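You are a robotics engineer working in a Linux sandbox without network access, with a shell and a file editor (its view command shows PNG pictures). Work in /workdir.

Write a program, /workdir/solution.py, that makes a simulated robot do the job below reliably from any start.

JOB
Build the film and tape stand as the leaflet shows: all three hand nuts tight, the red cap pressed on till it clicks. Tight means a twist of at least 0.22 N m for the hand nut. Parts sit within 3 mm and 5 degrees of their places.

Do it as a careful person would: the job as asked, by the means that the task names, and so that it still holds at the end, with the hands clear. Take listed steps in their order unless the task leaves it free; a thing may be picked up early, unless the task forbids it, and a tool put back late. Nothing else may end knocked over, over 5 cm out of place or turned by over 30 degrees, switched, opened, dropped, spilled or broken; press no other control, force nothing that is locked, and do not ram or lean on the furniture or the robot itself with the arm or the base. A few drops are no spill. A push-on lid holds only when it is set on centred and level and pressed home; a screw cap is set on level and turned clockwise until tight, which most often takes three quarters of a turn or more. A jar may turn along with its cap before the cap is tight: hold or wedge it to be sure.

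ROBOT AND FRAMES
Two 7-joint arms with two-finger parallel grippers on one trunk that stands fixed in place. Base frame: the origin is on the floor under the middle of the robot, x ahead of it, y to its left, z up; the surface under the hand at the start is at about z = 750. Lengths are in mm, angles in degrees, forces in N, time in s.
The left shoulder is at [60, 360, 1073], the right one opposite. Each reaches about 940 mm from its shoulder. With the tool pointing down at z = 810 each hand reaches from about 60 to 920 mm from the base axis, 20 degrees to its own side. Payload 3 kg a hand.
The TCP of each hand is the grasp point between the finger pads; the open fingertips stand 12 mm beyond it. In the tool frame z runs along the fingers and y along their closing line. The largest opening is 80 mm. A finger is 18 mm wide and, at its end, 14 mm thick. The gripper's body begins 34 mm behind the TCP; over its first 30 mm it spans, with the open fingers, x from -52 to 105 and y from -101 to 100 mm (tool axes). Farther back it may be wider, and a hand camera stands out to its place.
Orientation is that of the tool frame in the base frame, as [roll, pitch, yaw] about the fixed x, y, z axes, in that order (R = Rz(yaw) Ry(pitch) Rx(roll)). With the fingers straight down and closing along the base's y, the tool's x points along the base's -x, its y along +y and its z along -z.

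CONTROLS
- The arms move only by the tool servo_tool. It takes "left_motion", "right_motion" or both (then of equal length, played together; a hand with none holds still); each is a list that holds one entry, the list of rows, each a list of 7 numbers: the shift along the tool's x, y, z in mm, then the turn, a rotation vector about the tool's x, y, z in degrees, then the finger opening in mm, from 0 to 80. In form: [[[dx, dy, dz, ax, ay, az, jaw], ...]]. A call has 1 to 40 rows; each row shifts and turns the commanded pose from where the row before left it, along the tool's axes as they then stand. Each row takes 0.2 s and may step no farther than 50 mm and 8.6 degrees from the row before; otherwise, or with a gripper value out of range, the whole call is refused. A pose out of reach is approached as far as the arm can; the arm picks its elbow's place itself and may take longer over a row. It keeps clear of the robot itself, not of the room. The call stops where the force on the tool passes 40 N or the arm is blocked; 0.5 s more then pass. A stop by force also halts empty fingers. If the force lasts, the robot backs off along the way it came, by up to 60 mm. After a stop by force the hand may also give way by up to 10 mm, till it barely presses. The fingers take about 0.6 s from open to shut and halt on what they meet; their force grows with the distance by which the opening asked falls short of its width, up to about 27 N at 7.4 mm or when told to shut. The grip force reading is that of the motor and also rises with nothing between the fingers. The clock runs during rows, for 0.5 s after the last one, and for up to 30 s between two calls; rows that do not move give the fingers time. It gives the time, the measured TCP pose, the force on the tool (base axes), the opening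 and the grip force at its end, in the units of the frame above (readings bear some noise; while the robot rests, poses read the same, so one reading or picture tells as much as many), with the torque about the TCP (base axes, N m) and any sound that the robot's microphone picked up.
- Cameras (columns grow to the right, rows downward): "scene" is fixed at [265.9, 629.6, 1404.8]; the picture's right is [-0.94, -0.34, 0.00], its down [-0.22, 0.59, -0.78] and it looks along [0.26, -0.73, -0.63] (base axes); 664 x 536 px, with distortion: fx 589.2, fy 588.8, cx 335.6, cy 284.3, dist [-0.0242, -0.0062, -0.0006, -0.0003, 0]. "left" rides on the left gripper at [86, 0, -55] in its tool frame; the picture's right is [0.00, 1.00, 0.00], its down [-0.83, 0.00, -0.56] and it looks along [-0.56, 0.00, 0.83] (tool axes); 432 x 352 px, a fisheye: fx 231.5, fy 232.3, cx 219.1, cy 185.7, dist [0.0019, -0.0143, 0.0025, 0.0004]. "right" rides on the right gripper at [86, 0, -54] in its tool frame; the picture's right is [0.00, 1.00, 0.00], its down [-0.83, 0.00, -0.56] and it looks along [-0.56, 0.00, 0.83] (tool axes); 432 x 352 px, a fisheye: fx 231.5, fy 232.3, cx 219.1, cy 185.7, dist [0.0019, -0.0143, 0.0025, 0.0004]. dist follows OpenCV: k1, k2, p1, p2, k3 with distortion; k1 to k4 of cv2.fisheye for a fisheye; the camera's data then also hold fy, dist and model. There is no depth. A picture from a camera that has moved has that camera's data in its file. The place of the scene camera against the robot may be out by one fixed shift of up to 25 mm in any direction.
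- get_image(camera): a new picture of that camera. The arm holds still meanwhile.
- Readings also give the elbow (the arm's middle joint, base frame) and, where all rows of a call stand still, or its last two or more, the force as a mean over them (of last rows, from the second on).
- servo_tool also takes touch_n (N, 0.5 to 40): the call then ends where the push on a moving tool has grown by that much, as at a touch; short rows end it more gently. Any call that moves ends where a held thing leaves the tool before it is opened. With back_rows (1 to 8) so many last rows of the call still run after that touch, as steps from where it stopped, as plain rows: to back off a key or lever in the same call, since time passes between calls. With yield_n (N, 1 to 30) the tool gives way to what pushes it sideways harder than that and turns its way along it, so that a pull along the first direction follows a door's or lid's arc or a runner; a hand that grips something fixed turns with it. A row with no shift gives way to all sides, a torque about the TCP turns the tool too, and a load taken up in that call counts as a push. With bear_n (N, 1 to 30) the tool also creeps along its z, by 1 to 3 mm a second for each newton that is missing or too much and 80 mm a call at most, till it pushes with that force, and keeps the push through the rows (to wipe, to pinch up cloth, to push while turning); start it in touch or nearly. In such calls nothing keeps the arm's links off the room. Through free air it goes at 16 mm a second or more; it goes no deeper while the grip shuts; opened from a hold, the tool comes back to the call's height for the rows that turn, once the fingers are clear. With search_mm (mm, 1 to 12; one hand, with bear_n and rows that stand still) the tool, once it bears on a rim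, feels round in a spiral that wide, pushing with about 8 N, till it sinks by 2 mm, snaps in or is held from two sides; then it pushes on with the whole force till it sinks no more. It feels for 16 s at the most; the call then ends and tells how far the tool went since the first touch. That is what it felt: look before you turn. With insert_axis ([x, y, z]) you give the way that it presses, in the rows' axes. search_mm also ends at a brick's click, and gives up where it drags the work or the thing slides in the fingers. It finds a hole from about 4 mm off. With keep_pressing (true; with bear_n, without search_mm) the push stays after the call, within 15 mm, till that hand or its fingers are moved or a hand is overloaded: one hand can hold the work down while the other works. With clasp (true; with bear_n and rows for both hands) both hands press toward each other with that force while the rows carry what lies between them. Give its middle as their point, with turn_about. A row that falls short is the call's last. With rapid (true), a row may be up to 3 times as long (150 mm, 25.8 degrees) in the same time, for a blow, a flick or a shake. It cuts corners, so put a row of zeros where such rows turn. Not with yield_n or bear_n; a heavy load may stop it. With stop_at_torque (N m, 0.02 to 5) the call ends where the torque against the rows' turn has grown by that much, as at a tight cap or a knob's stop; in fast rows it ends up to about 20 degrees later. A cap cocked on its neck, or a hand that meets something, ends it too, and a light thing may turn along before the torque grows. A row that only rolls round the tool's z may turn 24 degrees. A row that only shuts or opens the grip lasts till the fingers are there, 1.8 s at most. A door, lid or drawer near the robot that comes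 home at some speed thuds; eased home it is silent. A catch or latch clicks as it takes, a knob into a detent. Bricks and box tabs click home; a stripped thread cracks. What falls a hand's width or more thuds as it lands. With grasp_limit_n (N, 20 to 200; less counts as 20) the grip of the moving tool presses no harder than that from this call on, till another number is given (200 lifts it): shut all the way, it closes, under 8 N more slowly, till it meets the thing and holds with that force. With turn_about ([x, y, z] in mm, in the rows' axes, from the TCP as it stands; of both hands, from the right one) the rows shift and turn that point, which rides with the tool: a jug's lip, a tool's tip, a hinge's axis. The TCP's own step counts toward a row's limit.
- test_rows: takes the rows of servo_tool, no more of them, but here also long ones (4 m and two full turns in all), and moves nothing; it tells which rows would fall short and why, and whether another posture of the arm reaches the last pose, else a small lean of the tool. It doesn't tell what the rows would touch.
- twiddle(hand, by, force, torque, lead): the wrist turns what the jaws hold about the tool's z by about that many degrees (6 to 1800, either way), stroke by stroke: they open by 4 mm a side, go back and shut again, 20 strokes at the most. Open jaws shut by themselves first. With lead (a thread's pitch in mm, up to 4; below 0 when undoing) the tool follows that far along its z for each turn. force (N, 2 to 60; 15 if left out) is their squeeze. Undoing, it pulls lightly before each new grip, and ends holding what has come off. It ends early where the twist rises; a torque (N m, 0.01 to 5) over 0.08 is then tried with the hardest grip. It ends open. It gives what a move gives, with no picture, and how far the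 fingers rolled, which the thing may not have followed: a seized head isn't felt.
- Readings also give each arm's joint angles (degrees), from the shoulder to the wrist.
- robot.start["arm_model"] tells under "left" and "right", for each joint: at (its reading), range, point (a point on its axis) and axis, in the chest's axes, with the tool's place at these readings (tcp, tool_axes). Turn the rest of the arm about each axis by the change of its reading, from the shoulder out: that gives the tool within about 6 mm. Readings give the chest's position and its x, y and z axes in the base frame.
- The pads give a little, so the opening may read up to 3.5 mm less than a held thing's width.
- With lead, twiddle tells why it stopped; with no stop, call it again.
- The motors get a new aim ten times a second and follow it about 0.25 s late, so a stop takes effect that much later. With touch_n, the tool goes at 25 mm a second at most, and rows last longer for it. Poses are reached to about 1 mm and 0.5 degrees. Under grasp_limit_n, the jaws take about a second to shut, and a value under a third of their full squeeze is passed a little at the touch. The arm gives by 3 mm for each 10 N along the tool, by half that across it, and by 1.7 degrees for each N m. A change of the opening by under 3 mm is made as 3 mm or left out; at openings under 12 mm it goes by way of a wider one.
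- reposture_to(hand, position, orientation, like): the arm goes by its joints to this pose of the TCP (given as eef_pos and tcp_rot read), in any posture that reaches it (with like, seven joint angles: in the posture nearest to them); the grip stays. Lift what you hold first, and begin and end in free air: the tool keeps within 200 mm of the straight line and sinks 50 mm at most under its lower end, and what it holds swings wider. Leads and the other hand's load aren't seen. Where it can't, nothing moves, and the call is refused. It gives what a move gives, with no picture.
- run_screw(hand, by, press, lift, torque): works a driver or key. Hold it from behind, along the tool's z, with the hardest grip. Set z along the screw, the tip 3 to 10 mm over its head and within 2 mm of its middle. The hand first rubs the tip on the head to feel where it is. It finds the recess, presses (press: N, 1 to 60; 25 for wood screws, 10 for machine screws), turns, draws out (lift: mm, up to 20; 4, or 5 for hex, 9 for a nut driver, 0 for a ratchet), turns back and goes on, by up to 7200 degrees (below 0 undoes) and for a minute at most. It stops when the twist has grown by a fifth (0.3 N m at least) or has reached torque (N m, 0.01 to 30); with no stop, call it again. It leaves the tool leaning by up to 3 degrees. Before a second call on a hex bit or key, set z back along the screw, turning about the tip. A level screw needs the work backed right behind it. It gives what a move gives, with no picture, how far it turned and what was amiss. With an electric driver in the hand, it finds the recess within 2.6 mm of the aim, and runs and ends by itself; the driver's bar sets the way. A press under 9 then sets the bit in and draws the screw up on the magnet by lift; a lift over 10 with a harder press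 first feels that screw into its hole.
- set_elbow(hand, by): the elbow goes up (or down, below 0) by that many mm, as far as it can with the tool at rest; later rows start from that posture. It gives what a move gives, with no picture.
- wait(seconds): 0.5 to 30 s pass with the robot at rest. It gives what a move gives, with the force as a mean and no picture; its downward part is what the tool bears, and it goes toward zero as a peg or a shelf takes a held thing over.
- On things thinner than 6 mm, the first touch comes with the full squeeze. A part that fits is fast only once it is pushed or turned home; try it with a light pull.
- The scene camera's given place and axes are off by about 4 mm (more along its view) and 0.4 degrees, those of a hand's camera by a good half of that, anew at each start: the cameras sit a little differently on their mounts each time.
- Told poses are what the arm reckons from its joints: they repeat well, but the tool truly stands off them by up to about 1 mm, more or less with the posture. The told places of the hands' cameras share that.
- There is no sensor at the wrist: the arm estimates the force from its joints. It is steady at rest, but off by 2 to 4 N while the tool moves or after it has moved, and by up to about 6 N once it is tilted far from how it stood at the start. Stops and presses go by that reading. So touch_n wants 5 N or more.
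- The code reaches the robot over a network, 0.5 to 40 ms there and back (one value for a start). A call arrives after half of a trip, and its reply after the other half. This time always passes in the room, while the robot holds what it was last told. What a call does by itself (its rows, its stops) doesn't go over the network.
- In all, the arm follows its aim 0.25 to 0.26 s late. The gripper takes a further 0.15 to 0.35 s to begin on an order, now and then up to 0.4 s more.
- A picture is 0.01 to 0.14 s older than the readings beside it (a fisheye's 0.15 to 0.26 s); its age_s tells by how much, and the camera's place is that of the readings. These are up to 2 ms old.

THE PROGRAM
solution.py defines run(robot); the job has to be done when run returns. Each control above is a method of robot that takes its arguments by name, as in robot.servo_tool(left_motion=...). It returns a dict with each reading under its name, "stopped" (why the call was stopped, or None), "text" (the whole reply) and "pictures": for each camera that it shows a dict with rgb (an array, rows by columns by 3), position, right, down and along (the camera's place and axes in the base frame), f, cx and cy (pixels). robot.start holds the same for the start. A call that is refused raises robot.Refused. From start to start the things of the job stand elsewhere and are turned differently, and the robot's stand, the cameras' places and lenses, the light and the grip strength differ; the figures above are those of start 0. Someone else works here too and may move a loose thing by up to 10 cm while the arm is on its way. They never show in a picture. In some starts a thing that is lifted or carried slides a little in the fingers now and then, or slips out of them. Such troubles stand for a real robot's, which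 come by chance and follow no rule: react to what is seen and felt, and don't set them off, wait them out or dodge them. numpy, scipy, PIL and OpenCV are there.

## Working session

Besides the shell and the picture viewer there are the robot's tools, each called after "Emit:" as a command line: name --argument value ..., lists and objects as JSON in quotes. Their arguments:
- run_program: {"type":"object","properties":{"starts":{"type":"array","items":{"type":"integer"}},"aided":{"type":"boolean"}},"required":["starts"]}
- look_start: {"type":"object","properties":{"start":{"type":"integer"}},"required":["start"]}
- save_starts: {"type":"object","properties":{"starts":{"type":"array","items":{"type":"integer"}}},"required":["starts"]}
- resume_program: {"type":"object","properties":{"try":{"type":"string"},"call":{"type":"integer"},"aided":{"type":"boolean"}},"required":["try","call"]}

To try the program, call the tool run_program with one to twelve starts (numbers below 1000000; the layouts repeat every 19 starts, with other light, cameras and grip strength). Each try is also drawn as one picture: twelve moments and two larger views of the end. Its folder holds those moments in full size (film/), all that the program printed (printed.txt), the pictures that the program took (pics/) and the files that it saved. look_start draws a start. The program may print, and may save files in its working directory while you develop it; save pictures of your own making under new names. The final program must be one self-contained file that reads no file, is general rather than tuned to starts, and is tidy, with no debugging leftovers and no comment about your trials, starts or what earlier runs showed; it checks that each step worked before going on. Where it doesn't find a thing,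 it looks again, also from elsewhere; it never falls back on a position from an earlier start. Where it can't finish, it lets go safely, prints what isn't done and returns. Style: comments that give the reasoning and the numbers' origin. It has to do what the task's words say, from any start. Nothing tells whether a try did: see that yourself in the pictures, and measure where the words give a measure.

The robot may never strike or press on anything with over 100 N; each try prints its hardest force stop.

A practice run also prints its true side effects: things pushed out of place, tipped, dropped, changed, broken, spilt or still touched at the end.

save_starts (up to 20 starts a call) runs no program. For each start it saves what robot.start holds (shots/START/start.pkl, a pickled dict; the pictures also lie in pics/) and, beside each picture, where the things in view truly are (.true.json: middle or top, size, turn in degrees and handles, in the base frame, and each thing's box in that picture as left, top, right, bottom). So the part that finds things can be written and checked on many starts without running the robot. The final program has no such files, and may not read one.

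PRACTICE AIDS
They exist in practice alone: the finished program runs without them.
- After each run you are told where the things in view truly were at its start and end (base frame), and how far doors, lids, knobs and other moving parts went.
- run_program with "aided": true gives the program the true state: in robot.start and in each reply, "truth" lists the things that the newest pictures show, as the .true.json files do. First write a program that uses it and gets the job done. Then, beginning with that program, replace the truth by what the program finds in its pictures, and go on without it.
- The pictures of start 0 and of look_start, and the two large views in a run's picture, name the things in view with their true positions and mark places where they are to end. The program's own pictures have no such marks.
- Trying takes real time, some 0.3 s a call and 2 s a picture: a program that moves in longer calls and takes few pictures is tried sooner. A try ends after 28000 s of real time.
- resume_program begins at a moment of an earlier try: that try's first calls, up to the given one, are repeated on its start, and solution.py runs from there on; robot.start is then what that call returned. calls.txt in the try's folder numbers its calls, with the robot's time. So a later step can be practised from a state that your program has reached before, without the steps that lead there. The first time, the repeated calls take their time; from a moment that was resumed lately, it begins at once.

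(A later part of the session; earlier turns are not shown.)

```bash
cd /workdir && wc -l src/*.py
```

```text
    48 src/a_head.py
    88 src/b_kit.py
   251 src/c_view.py
   127 src/d_base.py
   224 src/e_parts.py
    95 src/e_stray.py
   212 src/f_hand.py
   321 src/g_plan.py
   630 src/h_job.py
  1996 total
```

```bash
cd /workdir && cat src/a_head.py src/b_kit.py src/f_hand.py
```

```text
"""Builds the film and tape stand as its leaflet shows.

The hand cameras find the blue base, calibrate themselves on it and find the sixteen parts by
colour and outline.  Each part is then taken from above, measured in the fingers, felt onto its
post and checked in a picture.  Lengths are in mm, angles in degrees, forces in N.
"""
import copy
import itertools
from dataclasses import dataclass, field

import cv2
import numpy as np
from scipy.spatial.transform import Rotation

UP = np.array([0.0, 0.0, 1.0])
DOWN = np.diag([-1.0, 1.0, -1.0])       # tool axes with the fingers straight down


class Trouble(Exception):
    """A step did not work; the caller tries again or gives up."""


def turn(vector):
    """The matrix of a rotation vector in degrees."""
    return cv2.Rodrigues(np.radians(np.asarray(vector, float)))[0]


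def unit(v):
    v = np.asarray(v, float)
    return v / np.maximum(np.linalg.norm(v, axis=-1, keepdims=True), 1e-9)


def heading(angle):
    return np.array([np.cos(np.radians(angle)), np.sin(np.radians(angle)), 0.0])


def angle_between(a, b):
    return np.degrees(np.arccos(np.clip(np.dot(unit(a), unit(b)), -1, 1)))


def swing(a, b):
    """The rotation vector of the shortest turn from direction a to direction b."""
    axis = np.cross(a, b)
    if np.linalg.norm(axis) < 1e-6:
        axis = np.cross(a, [0.3, 0.9, 0.1])
    return unit(axis) * angle_between(a, b)


# ---------------------------------------------------------------------------------------------
# The kit.  All sizes were measured in hand-camera pictures and with the jaws.
# ---------------------------------------------------------------------------------------------

@dataclass(frozen=True, eq=False)
class Kind:
    """A sort of part.  All are round about their bore; heights count from the foot."""
    name: str
    tiers: tuple        # stacked cylinders: (radius, from, to)
    rings: tuple        # further circles that show, such as the bore's ends: (radius, height)
    colour: str
    count: int
    grip: float         # height of the TCP when the part is gripped
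    width: float        # what the jaws read on it
    wall: float = 0.0   # a roll too wide for the jaws is taken by its wall, this far off centre
    soft: bool = False

    @property
    def height(self):
        return self.tiers[-1][2]

    @property
    def radius(self):
        return max(tier[0] for tier in self.tiers)

    @property
    def size(self):
        """The radius of the ball that holds it."""
        return np.hypot(self.radius, self.height / 2)

    @property
    def tipping(self):
        """The lean at which its centre of mass comes over the edge of its foot."""
        radii, lows, highs = np.array(self.tiers).T
        return np.degrees(np.arctan2(radii[0], np.average((lows + highs) / 2, weights=radii ** 2 * (highs - lows))))

    @property
    def small(self):
        """Too small for a lean to show in a picture, and it rarely has one."""
        return self.radius < 20

    @property
    def reversible(self):
        """A plain tube, open at both ends, is the same either way up."""
        return len(self.tiers) == 1 and len(self.rings) > 1


def ends(radius, height):
    return (radius, 0), (radius, height)


# The fingertips stand 12 mm beyond the TCP, so a grip lies at least 13 mm over what is below.
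HUB = Kind('tape hub', ((46, 0, 2.7), (37.2, 2.7, 15), (34.5, 15, 18), (11, 18, 53)), ends(4.2, 53), 'grey', 2, 54, 21.6)
RED_ROLL = Kind('red tape roll', ((49.8, 0, 48),), ends(40.8, 48) + ends(38, 48), 'red', 1, 50.5, 12.4, wall=44)
CLEAR_ROLL = Kind('clear tape roll', ((49.8, 0, 48),), ends(38, 48), 'tan', 1, 50.5, 12.4, wall=44)
DISC = Kind('cover disc', ((45.8, 0, 2.7), (10.8, 2.7, 18.7)), ends(4.1, 18.7), 'white', 2, 17, 21.4)
PAD = Kind('brake pad', ((23.8, 0, 8),), ends(4.1, 8), 'green', 1, 13, 38, soft=True)
SEAT = Kind('film seat', ((27, 0, 4.7), (18.5, 4.7, 18), (15.7, 18, 21)), ends(4.1, 21), 'grey', 1, 19, 36.5)
FILM = Kind('black film roll', ((27.9, 0, 99.5),), ends(21.8, 99.5) + ends(19, 99.5), 'black', 1, 101, 55)
CONE = Kind('film cone', ((18.5, 0, 14.2), (27, 14.2, 18.3), (10.7, 18.3, 33)), ends(4.2, 33), 'orange', 1, 33, 20.2)
GUIDE = Kind('film guide', ((10.9, 0, 100),), ends(3.1, 100), 'yellow', 1, 96, 21.4)
SPACER = Kind('brass spacer', ((9.9, 0, 14),), ends(4.1, 14), 'yellow', 1, 13.5, 19.5)
CAP = Kind('pin cap', ((8.8, 0, 15),), ((3, 0),), 'red', 1, 15, 17.1)
NUT = Kind('hand nut', ((9, 0, 6.5), (16.7, 6.5, 15.8), (15.4, 15.8, 17)), ends(4.3, 17), 'black', 3, 17.5, 32.2)
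KINDS = (HUB, RED_ROLL, CLEAR_ROLL, DISC, PAD, SEAT, FILM, CONE, GUIDE, SPACER, CAP, NUT)

# The base: a blue plate with four posts (x, y from the middle of its top, radius, height).
PLATE = np.array([60.0, 172.0, 10.0])       # half depth, half width, thickness
POSTS = {'clear': (0.0, 115.0, 4.0, 84.5), 'fragile': (0.0, 3.0, 4.0, 84.5),
         'pin': (-40.0, -78.0, 3.0, 111.0), 'film': (15.0, -128.0, 4.0, 159.5)}

# The leaflet's steps: the part, its post, and the height of its foot over the plate when home.
# The middle nut comes first, as the camera swings close by the tall post while it is turned.
STEPS = ((PAD, 'film', 0), (HUB, 'fragile', 0), (HUB, 'clear', 0),
         (SEAT, 'film', 8), (RED_ROLL, 'fragile', 3), (CLEAR_ROLL, 'clear', 3),
         (FILM, 'film', 13), (DISC, 'clear', 53), (DISC, 'fragile', 53),
         (GUIDE, 'pin', 0), (CONE, 'film', 99),
         (CAP, 'pin', 101), (SPACER, 'film', 132),
         (NUT, 'fragile', 72), (NUT, 'clear', 72), (NUT, 'film', 146))

TABLE_Z = 750.0         # from the job's text
SHEET = (420.0, 297.0)  # the leaflet is an A3 sheet that leans on a rest behind the kit
BOARD = 6.0             # the kit lies on a board this thick, some parts half off its edge
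FALLEN = 15.0           # those lean by up to 10 degrees; a part that leans more than this has fallen
# The workplace, in the plate's axes, as top views of it show.
BOARD_FRONT, BACK_WALL, RIGHT_WALL = -75.0, 430.0, -690.0


# ---------------------------------------------------------------------------------------------
# Moving a hand
# ---------------------------------------------------------------------------------------------

SHOULDER = np.array([60.0, 360.0, 1073.0])      # the left one, from the job's text
PALM = 32.0     # a post may reach this far past the TCP: the palm begins at 34


@dataclass(frozen=True, eq=False)
class Pose:
    """A tool pose: fingers down, turned by yaw (not wrapped), then leaned by a level rotation vector."""
    pos: np.ndarray
    yaw: float = 0.0
    lean: np.ndarray = field(default_factory=lambda: np.zeros(3))

    @classmethod
    def of(cls, pos, axes, near_yaw):
        lean = swing(-UP, axes[:, 2])
        flat = turn(-lean) @ axes @ DOWN
        yaw = np.degrees(np.arctan2(flat[1, 0], flat[0, 0]))
        return cls(np.asarray(pos, float), near_yaw + (yaw - near_yaw + 180) % 360 - 180, lean)

    @classmethod
    def pitched(cls, pos, yaw, pitch):
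        """Turned about the closing line, so that the fingertips point away from the camera's side."""
        return cls(np.asarray(pos, float), yaw, -pitch * heading(yaw + 90))

    @property
    def axes(self):
        return turn(self.lean) @ turn([0, 0, self.yaw]) @ DOWN

    def at(self, pos):
        return Pose(np.asarray(pos, float), self.yaw, self.lean)

    def raised(self, by):
        return self.at(self.pos + by * UP)

    def at_height(self, z):
        return self.raised(z - self.pos[2])

    def toward(self, goal, share):
        return Pose(*(a + share * (b - a) for a, b in
                      ((self.pos, goal.pos), (self.yaw, goal.yaw), (self.lean, goal.lean))))

    def steps_to(self, goal, length, angle):
        """Poses along the straight way to goal, at most this far and this many degrees apart."""
        turning = np.hypot(goal.yaw - self.yaw, np.linalg.norm(goal.lean - self.lean))
        count = max(1, int(np.ceil(max(np.linalg.norm(goal.pos - self.pos) / length, turning / angle))))
        return [self.toward(goal, (k + 1) / count) for k in range(count)]

    def to_world(self, part):
        return Part(part.kind, self.pos + self.axes @ part.middle, self.axes @ part.axis)

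    def to_tool(self, part):
        """The part in tool axes; of a plain tube, the end nearer to the palm counts as its top."""
        middle, axis = (part.middle - self.pos) @ self.axes, part.axis @ self.axes
        return Part(part.kind, middle, -axis if part.kind.reversible and axis @ (middle + PALM * UP) > 0 else axis)


EMPTY = 9.5     # jaws nearer than this hold no part: a post is 8 thick, and a roll's wall 12


class Hand:
    """One arm, its camera, and what it holds."""

    def __init__(self, robot, side):
        self.robot, self.side = robot, side
        self.sign = 1 if side == 'left' else -1
        self.shoulder = SHOULDER * [1, self.sign, 1]
        self.mount = np.zeros(6)
        self.wood = np.array([0.15, 0.3, 0.0])      # a first guess, until the board is seen
        self.load = None        # the held part, in tool axes
        self.hold = None        # how the jaws have taken it
        self.neighbour = None   # where the other hand waits while this one works
        self.clicked = False    # whether a click has been heard since this was last reset
        self.take(robot.start)
        self.aim, self.jaw = self.pose, min(80.0, self.width)

    def take(self, reply):
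        """Keeps the readings of a reply."""
        pos = np.array(reply[self.side + '_eef_pos'], float)
        axes = Rotation.from_euler('xyz', reply[self.side + '_tcp_rot'], degrees=True).as_matrix()
        self.pose = Pose.of(pos, axes, self.bearing(pos) + self.sign * reply[self.side + '_joint angles'][6])
        self.width = reply[self.side + '_gripper_width']
        # Upper arm and forearm roll by little in the usual posture, but can wind up from move to move.
        self.wound = max(abs(reply[self.side + '_joint angles'][k]) for k in (2, 4)) > 45
        self.clicked |= 'snap' in str(reply.get('heard'))

    @property
    def held(self):
        return self.pose.to_world(self.load)

    def bearing(self, pos):
        return np.degrees(np.arctan2(pos[1] - self.shoulder[1], pos[0] - self.shoulder[0]))

    def wrist(self, pose):
        """The sixth joint's middle, 207 behind the TCP and 88 toward the shoulder, and that direction."""
        along = pose.axes[:, 2]
        back = self.shoulder - pose.pos
        inward = unit(back - (back @ along) * along)
        return pose.pos - 207 * along + 88 * inward, inward

    def spare_reach(self, pose):
        """The stretched arm puts the wrist 716 from the shoulder."""
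        return 716 - np.linalg.norm(self.wrist(pose)[0] - self.shoulder)

    def cramped(self, pose):
        """Whether the elbow would be nearly shut, or the wrist so straight that a lean could flip it.

        Upper arm and forearm are 327 and 393 long, and the forearm's axis runs 12 degrees steeper.
        """
        span = self.wrist(pose)[0] - self.shoulder
        length, across = np.clip(np.linalg.norm(span), 100, 716), unit(np.cross(UP, span))
        dip = 12 + np.degrees(np.arccos((length ** 2 + 393 ** 2 - 327 ** 2) / (2 * length * 393)))
        forearm, along = turn(dip * across) @ unit(span), pose.axes[:, 2]
        bend = np.degrees(np.arctan2(np.cross(forearm, along) @ across, forearm @ along))
        return length < 240 or bend < min(15, 2 * np.linalg.norm(pose.lean) - 20)

    def crowds(self, pose):
        """Whether hand or wrist would come within 350 of the waiting hand: from about 300 on, the arm holds back."""
        return min(np.linalg.norm((spot - self.neighbour)[:2]) for spot in (pose.pos, pose.pos - 207 * pose.axes[:, 2])) < 350

    def spare_roll(self, pose):
        """The last joint goes from -209 to 119 degrees and reads about the yaw off the arm's bearing.

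        A sideways lean shifts that reading by up to about as much.
        """
        bearing = self.bearing(pose.pos)
        return 164 - abs(self.sign * (pose.yaw - bearing) + 45) - abs(pose.lean @ heading(bearing))

    def yaws(self, pos, step):
        """The yaws that the last joint allows at this place, with 15 degrees to spare."""
        return self.bearing(pos) - 45 * self.sign + np.arange(-149, 150, step)

    def move(self, *goals, jaw=None, step=45.0, rest=0, **options):
        """Goes straight through the goals, then rests for some rows.  Returns the last reply."""
        self.jaw = float(np.clip(self.jaw if jaw is None else jaw, 0, 80))
        rows, here = [], self.aim
        for goal in goals:
            for there in here.steps_to(goal, step, 7.5):
                shift = (there.pos - here.pos) @ here.axes
                rotation = Rotation.from_matrix(here.axes.T @ there.axes).as_rotvec(degrees=True)
                rows.append([*map(float, shift), *map(float, rotation), self.jaw])
                here = there
        rows += [[0.0] * 6 + [self.jaw]] * max(rest, 0 if rows else 1)
        for first in range(0, len(rows), 40):
            reply = self.robot.servo_tool(**{self.side + '_motion': [rows[first:first + 40]]}, **options)
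            self.take(reply)
            if reply['stopped']:
                break
        # Rows count from the commanded pose, which a stop or a press sets back to where the tool is.
        astray = np.linalg.norm(self.pose.pos - here.pos) > 2 or np.abs(self.pose.axes - here.axes).max() > 0.025
        self.aim = self.pose if reply['stopped'] or astray or 'bear_n' in options else here
        return reply

    def reposture(self, pos):
        """Takes the arm by its joints to its usual posture, elbow up and fingers down, at this place."""
        try:
            self.take(self.robot.reposture_to(hand=self.side, position=[*map(float, pos)],
                                              orientation=[180.0, 0.0, 180.0], like=[0, -20, 0, 148, 0, 50, 0]))
        except self.robot.Refused as refusal:
            raise Trouble(f'the {self.side} arm cannot take its usual posture') from refusal
        self.aim = self.pose

    def twiddle(self, **options):
        reply = self.robot.twiddle(hand=self.side, **options)
        self.take(reply)
        self.aim, self.jaw = self.pose, self.width
        return reply

    def look(self):
        picture = self.robot.get_image(camera=self.side)['pictures'][self.side]
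        return View(picture, self.pose.pos, self.pose.axes, self.width, self.mount, self.wood)

    def let_go(self, height, jaw):
        """Opens at least this far, gives the part time to settle, and rises to this height."""
        self.load = None
        self.move(jaw=max(self.jaw, jaw), rest=3)
        self.move(self.aim.at_height(height), step=20)

    def measure_load(self):
        """Looks how the part sits in the fingers, and returns the view.

        On a small part one view can hardly tell a slide down from a shift toward the camera or a
        swing about the closing line.  Gravity favours the slide; a swing is believed only where the
        slide fits badly: under 0.8, or under 0.9 for the pad, which rates 0.92 at the least.
        """
        held, axes = self.held, self.pose.axes
        kind = held.kind
        if self.width < EMPTY:
            raise Trouble(f'the {kind.name} has slipped out of the fingers')
        plain_view = self.look()
        view = plain_view.squeezed((self.width + 1) / (2 * kind.radius)) if kind.soft else plain_view

        def fit(sag, swung, spread):
            rotation = turn(swung * axes[:, 1])
            axis = rotation @ held.axis
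            start = Part(kind, self.pose.pos + rotation @ (held.middle - self.pose.pos) - sag * UP, axis)
            across = unit(np.cross(axes[:, 1], axis))
            frame = np.c_[across, np.cross(axis, across), axis]
            return judge([view], fit_part([view], start, spread, (7, 4, 2.5, 1.5, 1.5), frame))

        shift = 2 if kind.radius > 40 else 0.4
        best = max((fit(sag, 0, (shift, 0.7, 3, 0.4, 0.4)) for sag in (0, 4, 9)), key=lambda p: p.evidence)
        if best.rating < (0.9 if kind.soft else 0.8):
            swung = max((fit(0, a, (3, 1.5, 3, 1, 3)) for a in (0, 10, -10, 25, -25)), key=lambda p: p.evidence)
            best = swung if swung.rating > best.rating + 0.15 else best
        if best.rating > 0.45:      # chance gives about 0.3; then the last measure stands
            self.load = self.pose.to_tool(best)
        return plain_view
```

```bash
cd /workdir && cat src/g_plan.py
```

```text
# ---------------------------------------------------------------------------------------------
# Keeping clear of things
# ---------------------------------------------------------------------------------------------

# The rest of the hand as (low, high) boxes in tool axes, measured in pictures of it.
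HAND_BOXES = (((-22, -101, -75), (22, 101, -34)),       # palm
              ((-26, -101, -110), (26, 101, -60)),
              ((-52, -16, -84), (-22, 16, -42)),        # cable box
              ((70, -16, -88), (112, 16, -46)),         # camera
              ((22, -12, -105), (82, 12, -66)),         # its bracket
              ((-46, -46, -290), (46, 46, -100)),       # wrist
              ((-88, -26, -150), (88, 26, -110)))       # the grip on the wrist


def surface(part):
    """Points about 7 mm apart on a part's flanks and upper faces, with a radius that closes the gaps."""
    points = []
    for radius, low, high in part.kind.tiers:
        rings = [(radius, z) for z in np.linspace(low, high, int((high - low) / 12) + 2)]
        rings += [(r, high) for r in np.arange(radius - 9, part.kind.wall - 10 if part.kind.wall else 0, -9)]
        for r, z in rings:
            a = np.linspace(0, 2 * np.pi, int(r * 0.9) + 3, endpoint=False)
            points.append(np.c_[r * np.cos(a), r * np.sin(a), np.full(len(a), z)])
    points = part.foot + np.vstack(points) @ part.frame.T
    return np.c_[points, np.full(len(points), 1.0)]


def fixtures(base, posts, sheet):
    """Obstacle points (x, y, z, radius) of the plate, these posts, the leaflet and the walls."""
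    plate = on_base(base, list(itertools.product(np.linspace(-PLATE[0], PLATE[0], 11),
                                                 np.linspace(-PLATE[1], PLATE[1], 30), [0])))
    huge = 1e5      # a wall is a ball so big that its curve does not matter
    walls = on_base(base, [(BACK_WALL + huge, 0, 300), (0, RIGHT_WALL - huge, 300)])
    points = [np.insert(plate, 3, 0.0, axis=1), np.insert(walls, 3, huge + 10, axis=1)]
    for x, y, radius, height in posts:
        post = on_base(base, [(x, y, z) for z in np.arange(height - radius, 0, -6)])
        points.append(np.c_[post, np.full(len(post), radius)])
    if sheet is not None:
        points.append(np.insert(sheet_points(sheet), 3, 3.0, axis=1))
    return np.vstack(points)


def above(obstacles, part):
    """The obstacles without what this part rests on."""
    return obstacles[obstacles[:, 2] > part.bottom + 2]


def box_gap(boxes, points, radii):
    low, high = np.moveaxis(np.array(boxes, float), 1, 0)
    outside = np.maximum(np.maximum(low - points[:, None], points[:, None] - high), 0)
    return (np.sqrt((outside ** 2).sum(-1)).min(1) - radii).min()


def rod_gap(start, end, radius, obstacles):
    along = end - start
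    share = np.clip((obstacles[:, :3] - start) @ along / (along @ along), 0, 1)
    return (np.linalg.norm(obstacles[:, :3] - start - share[:, None] * along, axis=1) - obstacles[:, 3]).min() - radius


def clearance(hand, pose, jaw, obstacles, load=None):
    """The least distance, up to 40, of the hand, its forearm and its load from the obstacles and the board."""
    axes = pose.axes
    lowest = min((box_corners(*box) @ axes[2]).min() for box in HAND_BOXES[:4]) + pose.pos[2]
    gaps = [40.0, lowest - TABLE_Z - BOARD]
    near = obstacles[np.linalg.norm(obstacles[:, :3] - pose.pos + 70 * axes[:, 2], axis=1) - obstacles[:, 3] < 230]
    if len(near):
        gaps.append(box_gap((*HAND_BOXES, *finger_boxes(jaw)), (near[:, :3] - pose.pos) @ axes, near[:, 3]))
    wrist, inward = hand.wrist(pose)
    high = obstacles[obstacles[:, 2] > min(wrist[2], hand.shoulder[2]) - 120]
    if len(high):
        # The wrist's housings are about 100 thick; the elbow lies over the line to the shoulder.
        across, to_shoulder = np.cross(axes[:, 2], inward), unit(hand.shoulder - wrist)
        gaps += [rod_gap(wrist - 88 * inward, wrist, 48, high), rod_gap(wrist - 75 * across, wrist + 75 * across, 50, high),
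                 rod_gap(wrist + 100 * to_shoulder, wrist + 350 * to_shoulder, 58, high)]
    if load is not None:
        part = pose.to_world(load)
        gaps.append(part.bottom - TABLE_Z - BOARD)
        if len(near):
            local = (near[:, :3] - part.middle) @ part.frame
            outside = np.c_[np.hypot(*local[:, :2].T) - part.kind.radius, abs(local[:, 2]) - part.kind.height / 2]
            gaps.append((np.linalg.norm(np.maximum(outside, 0), axis=1) - near[:, 3]).min())
    return min(gaps)


def shaft_clearance(hand, pose, jaw, obstacles, enough=3.0):
    """The clearance on the way straight down to this pose; stops early once it is not enough."""
    gap = 40.0
    for rise in (0, 25, 50, 80, 110, 140):
        gap = min(gap, clearance(hand, pose.raised(rise), jaw, obstacles))
        if gap < enough:
            break
    return gap


def route(hand, goal, obstacles, via=()):
    """Waypoints to goal, by way of these places, that clear everything by 14.

    An empty hand keeps to the height of the higher end, as far as the arm reaches there.  A load
    rides 50 over the table and rises only where it has to, so that it cannot fall far.
    """
    start = hand.aim
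    level = start.pos[2] - hand.held.bottom + TABLE_Z + 50 if hand.load else max(start.pos[2], goal.pos[2])
    floor = level if hand.load else min(start.pos[2], goal.pos[2])
    poses = [start.at_height(floor)]
    for count, place in enumerate((*via, goal.pos), 1):
        poses += poses[-1].steps_to(start.toward(goal, count / (len(via) + 1)).at(place).at_height(floor), 44, 15)

    def clear_height(pose):
        while pose.pos[2] < 1200 and clearance(hand, pose, hand.jaw, obstacles, hand.load) < 14:
            pose = pose.raised(10)
        return pose.pos[2]

    at_ends = list(map(clear_height, poses))
    legs = [max(clear_height(a.toward(b, 0.5)), *at_ends[k:k + 2]) for k, (a, b) in enumerate(zip(poses, poses[1:]))]
    waypoints = []
    for pose, lowest in zip(poses, np.maximum([legs[0], *legs], [*legs, legs[-1]])):
        reached = [z for z in np.arange(level, lowest, -10) if hand.spare_reach(pose.at_height(z)) > 8]
        waypoints.append(pose.at_height(max(reached, default=lowest)))
    return [*waypoints, goal]


def carrying_route(hand, goal, obstacles, base):
    """The route, straight or round the plate, on which a slip would do the least harm.

    A part that drops flat on the table stays upright; one that strikes the stand tumbles.
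    """
    outside = PLATE[:2] + hand.load.kind.radius + hand.load.kind.wall + 20
    start, end = (in_base(base, pose.pos) for pose in (hand.aim, goal))
    vias = [()]
    for x in (outside[0], -outside[0]):
        abreast, corner = on_base(base, [(x, end[1], 0), (x, np.sign(start[1]) * outside[1], 0)])
        vias += [(abreast,), (corner, abreast)]

    def harm(waypoints):
        total = 0.0
        for a, b in zip([hand.aim, *waypoints], waypoints):
            part = a.toward(b, 0.5).to_world(hand.load)
            fall = part.bottom - TABLE_Z + 300 * over_plate(base, part.middle, part.kind.radius)
            total += np.linalg.norm(b.pos - a.pos) * fall
            total += 1e6 * (min(hand.spare_reach(b), hand.spare_roll(b)) < 0)
        return total
    return min((route(hand, goal, obstacles, via) for via in vias), key=harm)


@dataclass(frozen=True)
class Hold:
    """A way for the jaws to take a part."""
    width: float        # what they read on it
    offset: float       # how far its middle then lies along the closing line
    opening: float      # how far they open before and after

    @classmethod
    def across(cls, kind, width=None):
        """The hold across the axis, with 10 mm of play on each side; the soft pad is wider than it reads."""
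        width = kind.width if width is None else width
        return cls(width, kind.wall, min(80.0, width + (31 if kind.soft else 22)))


def release(kind):
    """The jaws' opening to let go on the stand; a roll's inner finger is then close to the hub's stem."""
    return kind.width + (7 if kind.wall else 16)


def hover_over(grip, kind):
    """The pose over a grip that has the fingertips 28 over the part's top."""
    return grip.raised(kind.height - kind.grip + 40)


@dataclass(eq=False)
class Choice:
    cost: float
    hand: Hand
    pose: Pose
    hold: Hold


def strain(hand, pose):
    """A cost that keeps the arm from its stretched pose and its last joint from needless turns."""
    return 0.5 * max(0, 25 - hand.spare_reach(pose)) + 0.015 * abs(pose.yaw - hand.aim.yaw) \
        + 0.1 * max(0, 35 - hand.spare_roll(pose))


def best_pose(hand, options, hold, obstacles):
    """The best Choice among (cost, pose) options that the arm reaches with 4 mm of clearance, or None."""
    best = None
    options = [(cost + strain(hand, pose), pose) for cost, pose in options
               if min(hand.spare_reach(pose), hand.spare_roll(pose)) >= 0]
    for cost, pose in sorted(options, key=lambda option: option[0]):
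        if best is not None and cost >= best.cost:
            break
        gap = 0 if hand.cramped(pose) or hand.crowds(pose) else shaft_clearance(hand, pose, hold.opening, obstacles, 4.0)
        cost += 0.1 * max(0, 24 - gap) ** 2
        if gap >= 4 and (best is None or cost < best.cost):
            best = Choice(cost, hand, pose, hold)
    return best


def grip_pose(part, yaw, pitch, side):
    """The tool on a part, along its axis but for the pitch; side picks a wide roll's wall."""
    kind = part.kind
    axes = part.frame @ Pose.pitched(np.zeros(3), yaw, pitch).axes
    # Pitched fingers dip a corner, 9 from their middle, and are raised by as much.
    dip = 12 * np.cos(np.radians(pitch)) + 9 * abs(np.sin(np.radians(pitch))) - 12
    height = kind.grip + (dip if kind.grip < 35 else 0)
    return Pose.of(part.foot + height * part.axis + side * kind.wall * axes[:, 1], axes, yaw)


def choose_grip(hand, part, obstacles):
    """The best grip on a standing part.  A pitch reaches farther, but the part must then be regripped."""
    options = [(0 if pitch == 0 else 40 + abs(pitch), grip_pose(part, yaw, pitch, side))
               for pitch in (0, 8, -8, 14, -14, 20, -20, -26, -32, -38)
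               for yaw in hand.yaws(part.middle, 10.6)
               for side in ((1, -1) if part.kind.wall else (1,))]
    return best_pose(hand, options, Hold.across(part.kind), above(obstacles, part))


def poses_across(hand, part, height):
    """Poses round a fallen part just under this height of it: along its axis, or with the closing line level.

    Some stand a little aside or higher, for a part that has rolled against something.
    """
    kind, sides = part.kind, (1, -1) if part.kind.wall else (1,)
    if part.tilt < 50:
        yield from (grip_pose(part, yaw, 0, side) for yaw in hand.yaws(part.middle, 21) for side in sides)
    bearing = np.degrees(np.arctan2(part.axis[1], part.axis[0]))
    for yaw in bearing + 180 * np.arange(-2, 3):
        for end, back, side, aside in itertools.product((1, -1) if kind.reversible else (1,), (2, 7, 12), sides, (0, 7, -7)):
            top = part.middle + end * (height - back - kind.height / 2) * part.axis
            pos = top + (side * kind.wall + aside) * heading(yaw + 90)
            if hand.spare_roll(Pose(pos, yaw)) > 0:
                yield from (Pose.pitched(pos, yaw, pitch).raised(rise)
                            for pitch in (-44, -39, -32, -24, -12, 0, 12, 20, 26) for rise in (0, 6))


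def grips_across(hand, part, tier, base):
    """The hold across this tier of a fallen part, and (cost, pose) options for it.

    The nearer the tool is to the part's axis, the less it must lean to stand the part up.  It can
    lean by 58 degrees for that, but by only 32 where the camera sinks toward the table by a low part.
    """
    kind, (radius, low, high), options = part.kind, tier, []
    hold = Hold.across(kind, 2 * radius if len(kind.tiers) > 1 else None)
    gripped = part.foot + np.arange(low, high)[:, None] * part.axis
    skin = surface(part)[:, :3]
    wider = skin[np.linalg.norm(np.cross(skin - part.foot, part.axis), axis=1) > radius + 2]
    corners = box_corners((-9, -hold.opening / 2 - 14, 12), (9, hold.opening / 2 + 14, 12))
    for pose in poses_across(hand, part, min(high, kind.grip)):
        axes = pose.axes
        tips = pose.pos + corners @ axes.T
        floor = max(part.bottom, TABLE_Z + BOARD * (in_base(base, tips)[:, 0].max() > BOARD_FRONT - 4))
        pose = pose.raised(max(0, floor + 1.5 - tips[:, 2].min()))
        x, y, z = ((gripped - pose.pos) @ axes).T
        contact = np.sum((abs(x) < 8) & (-5 < z) & (z < 11.5))      # the length of it that lies between the pads
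        if contact >= 6 and (not len(wider) or box_gap(finger_boxes(hold.width), (wider - pose.pos) @ axes - [0, y[0], 0], 1) > 0):
            axis = pose.to_tool(part).axis
            lean = angle_between(axis, -UP)
            short = max(0, lean - (58 if axis[0] > 0 or high > 50 else 32))
            cost = 0.3 * lean + 1.5 * short + max(0, 16 - contact) + abs(abs(y[0]) - kind.wall)
            options.append((2 * cost, pose))
    return hold, options


def grips_by_faces(hand, part):
    """The hold on the two faces of a hub's drum or a roll that lies on its side, and options for it.

    Rolled over by a sideways lean of the hand, such a wide part falls flat when it is let go.
    """
    thickness, reach = (18, 28) if part.kind is HUB else (part.kind.height, part.kind.wall)
    options = []
    for aside, side in itertools.product(range(-30, 31, 10), (1, -1)):
        outward = turn(aside * part.axis) @ unit(UP - part.axis[2] * part.axis)
        pos = part.foot + thickness / 2 * part.axis + reach * outward
        axes = np.c_[np.cross(side * part.axis, -outward), side * part.axis, -outward]
        options.append((150 + abs(aside) / 3, Pose.of(pos, axes, hand.bearing(pos) - 45 * hand.sign)))
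    return Hold(thickness, (part.kind.height - thickness) / 2, 80), options


def choose_fallen_grip(hand, part, obstacles, base):
    """The best grip on a fallen part, by any tier that is long enough for the pads and fits the jaws."""
    kind = part.kind
    ways = [grips_across(hand, part, (radius, low, high), base) for radius, low, high in kind.tiers
            if high - low > 7 and (radius < 30 or kind.wall)]
    if (kind is HUB or kind.wall) and 45 < part.tilt < 140:
        ways.append(grips_by_faces(hand, part))
    # The part's own flanges may be in the way too, but need no margin.
    obstacles = np.vstack([above(obstacles, part), surface(part) - [0, 0, 0, 4]])
    choices = [best_pose(hand, options, hold, obstacles) for hold, options in ways]
    return min(filter(None, choices), key=lambda choice: choice.cost, default=None)


def choose_drag(hand, part, obstacles, fixed):
    """A fingertip on a flat part's top and the shift that frees it of the fixed obstacles, or None.

    With the jaws wide open the hand stands 47 to one side, clear of what blocks a centred grip.
    """
    spot = part.middle + UP * part.kind.height / 2 - 0.55 * part.kind.radius * heading(hand.bearing(part.middle))
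    options, obstacles = [], above(obstacles, part)
    for pitch, yaw, side in itertools.product((14, 20, -14, -20, -26, -32), hand.yaws(spot, 5.3), (47, -47)):
        pose = Pose.pitched(spot, yaw, pitch)
        options.append((0.2 * abs(pitch), pose.at(spot - pose.axes @ [9 * np.sign(pitch), side, 12])))
    touch = best_pose(hand, options, Hold(0, 47, 80), obstacles)
    drags = []
    for inward, aside in itertools.product((10, 25), (-50, -25, 25, 50)) if touch else ():
        shift = turn([0, 0, hand.bearing(spot)]) @ [-inward, aside, 0]
        moved = Part(part.kind, part.middle + shift, part.axis)
        if rod_gap(part.middle, moved.middle, part.kind.radius, obstacles) > 6 \
                and shaft_clearance(hand, touch.pose.at(touch.pose.pos + shift), 80, obstacles) > 4:
            grips = ((0, choose_grip(hand, moved, obstacles)), (25, choose_grip(hand, moved, fixed)))
            drags += [(cost + grip.cost, touch, shift) for cost, grip in grips if grip]
    return min(drags, key=lambda drag: drag[0])[1:] if drags else None


def holding_upright(load, foot, yaw, tilt=0):
    """The tool pose that stands the held part at this place: upright, or short of that by this tilt."""
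    axes = Pose(np.zeros(3), yaw).axes
    lean = swing(axes @ load.axis, UP)
    axes = turn(lean - tilt * unit(lean)) @ axes
    pose = Pose.of(foot - axes @ load.foot, axes, yaw)
    return pose.raised(foot[2] - pose.to_world(load).bottom)
```

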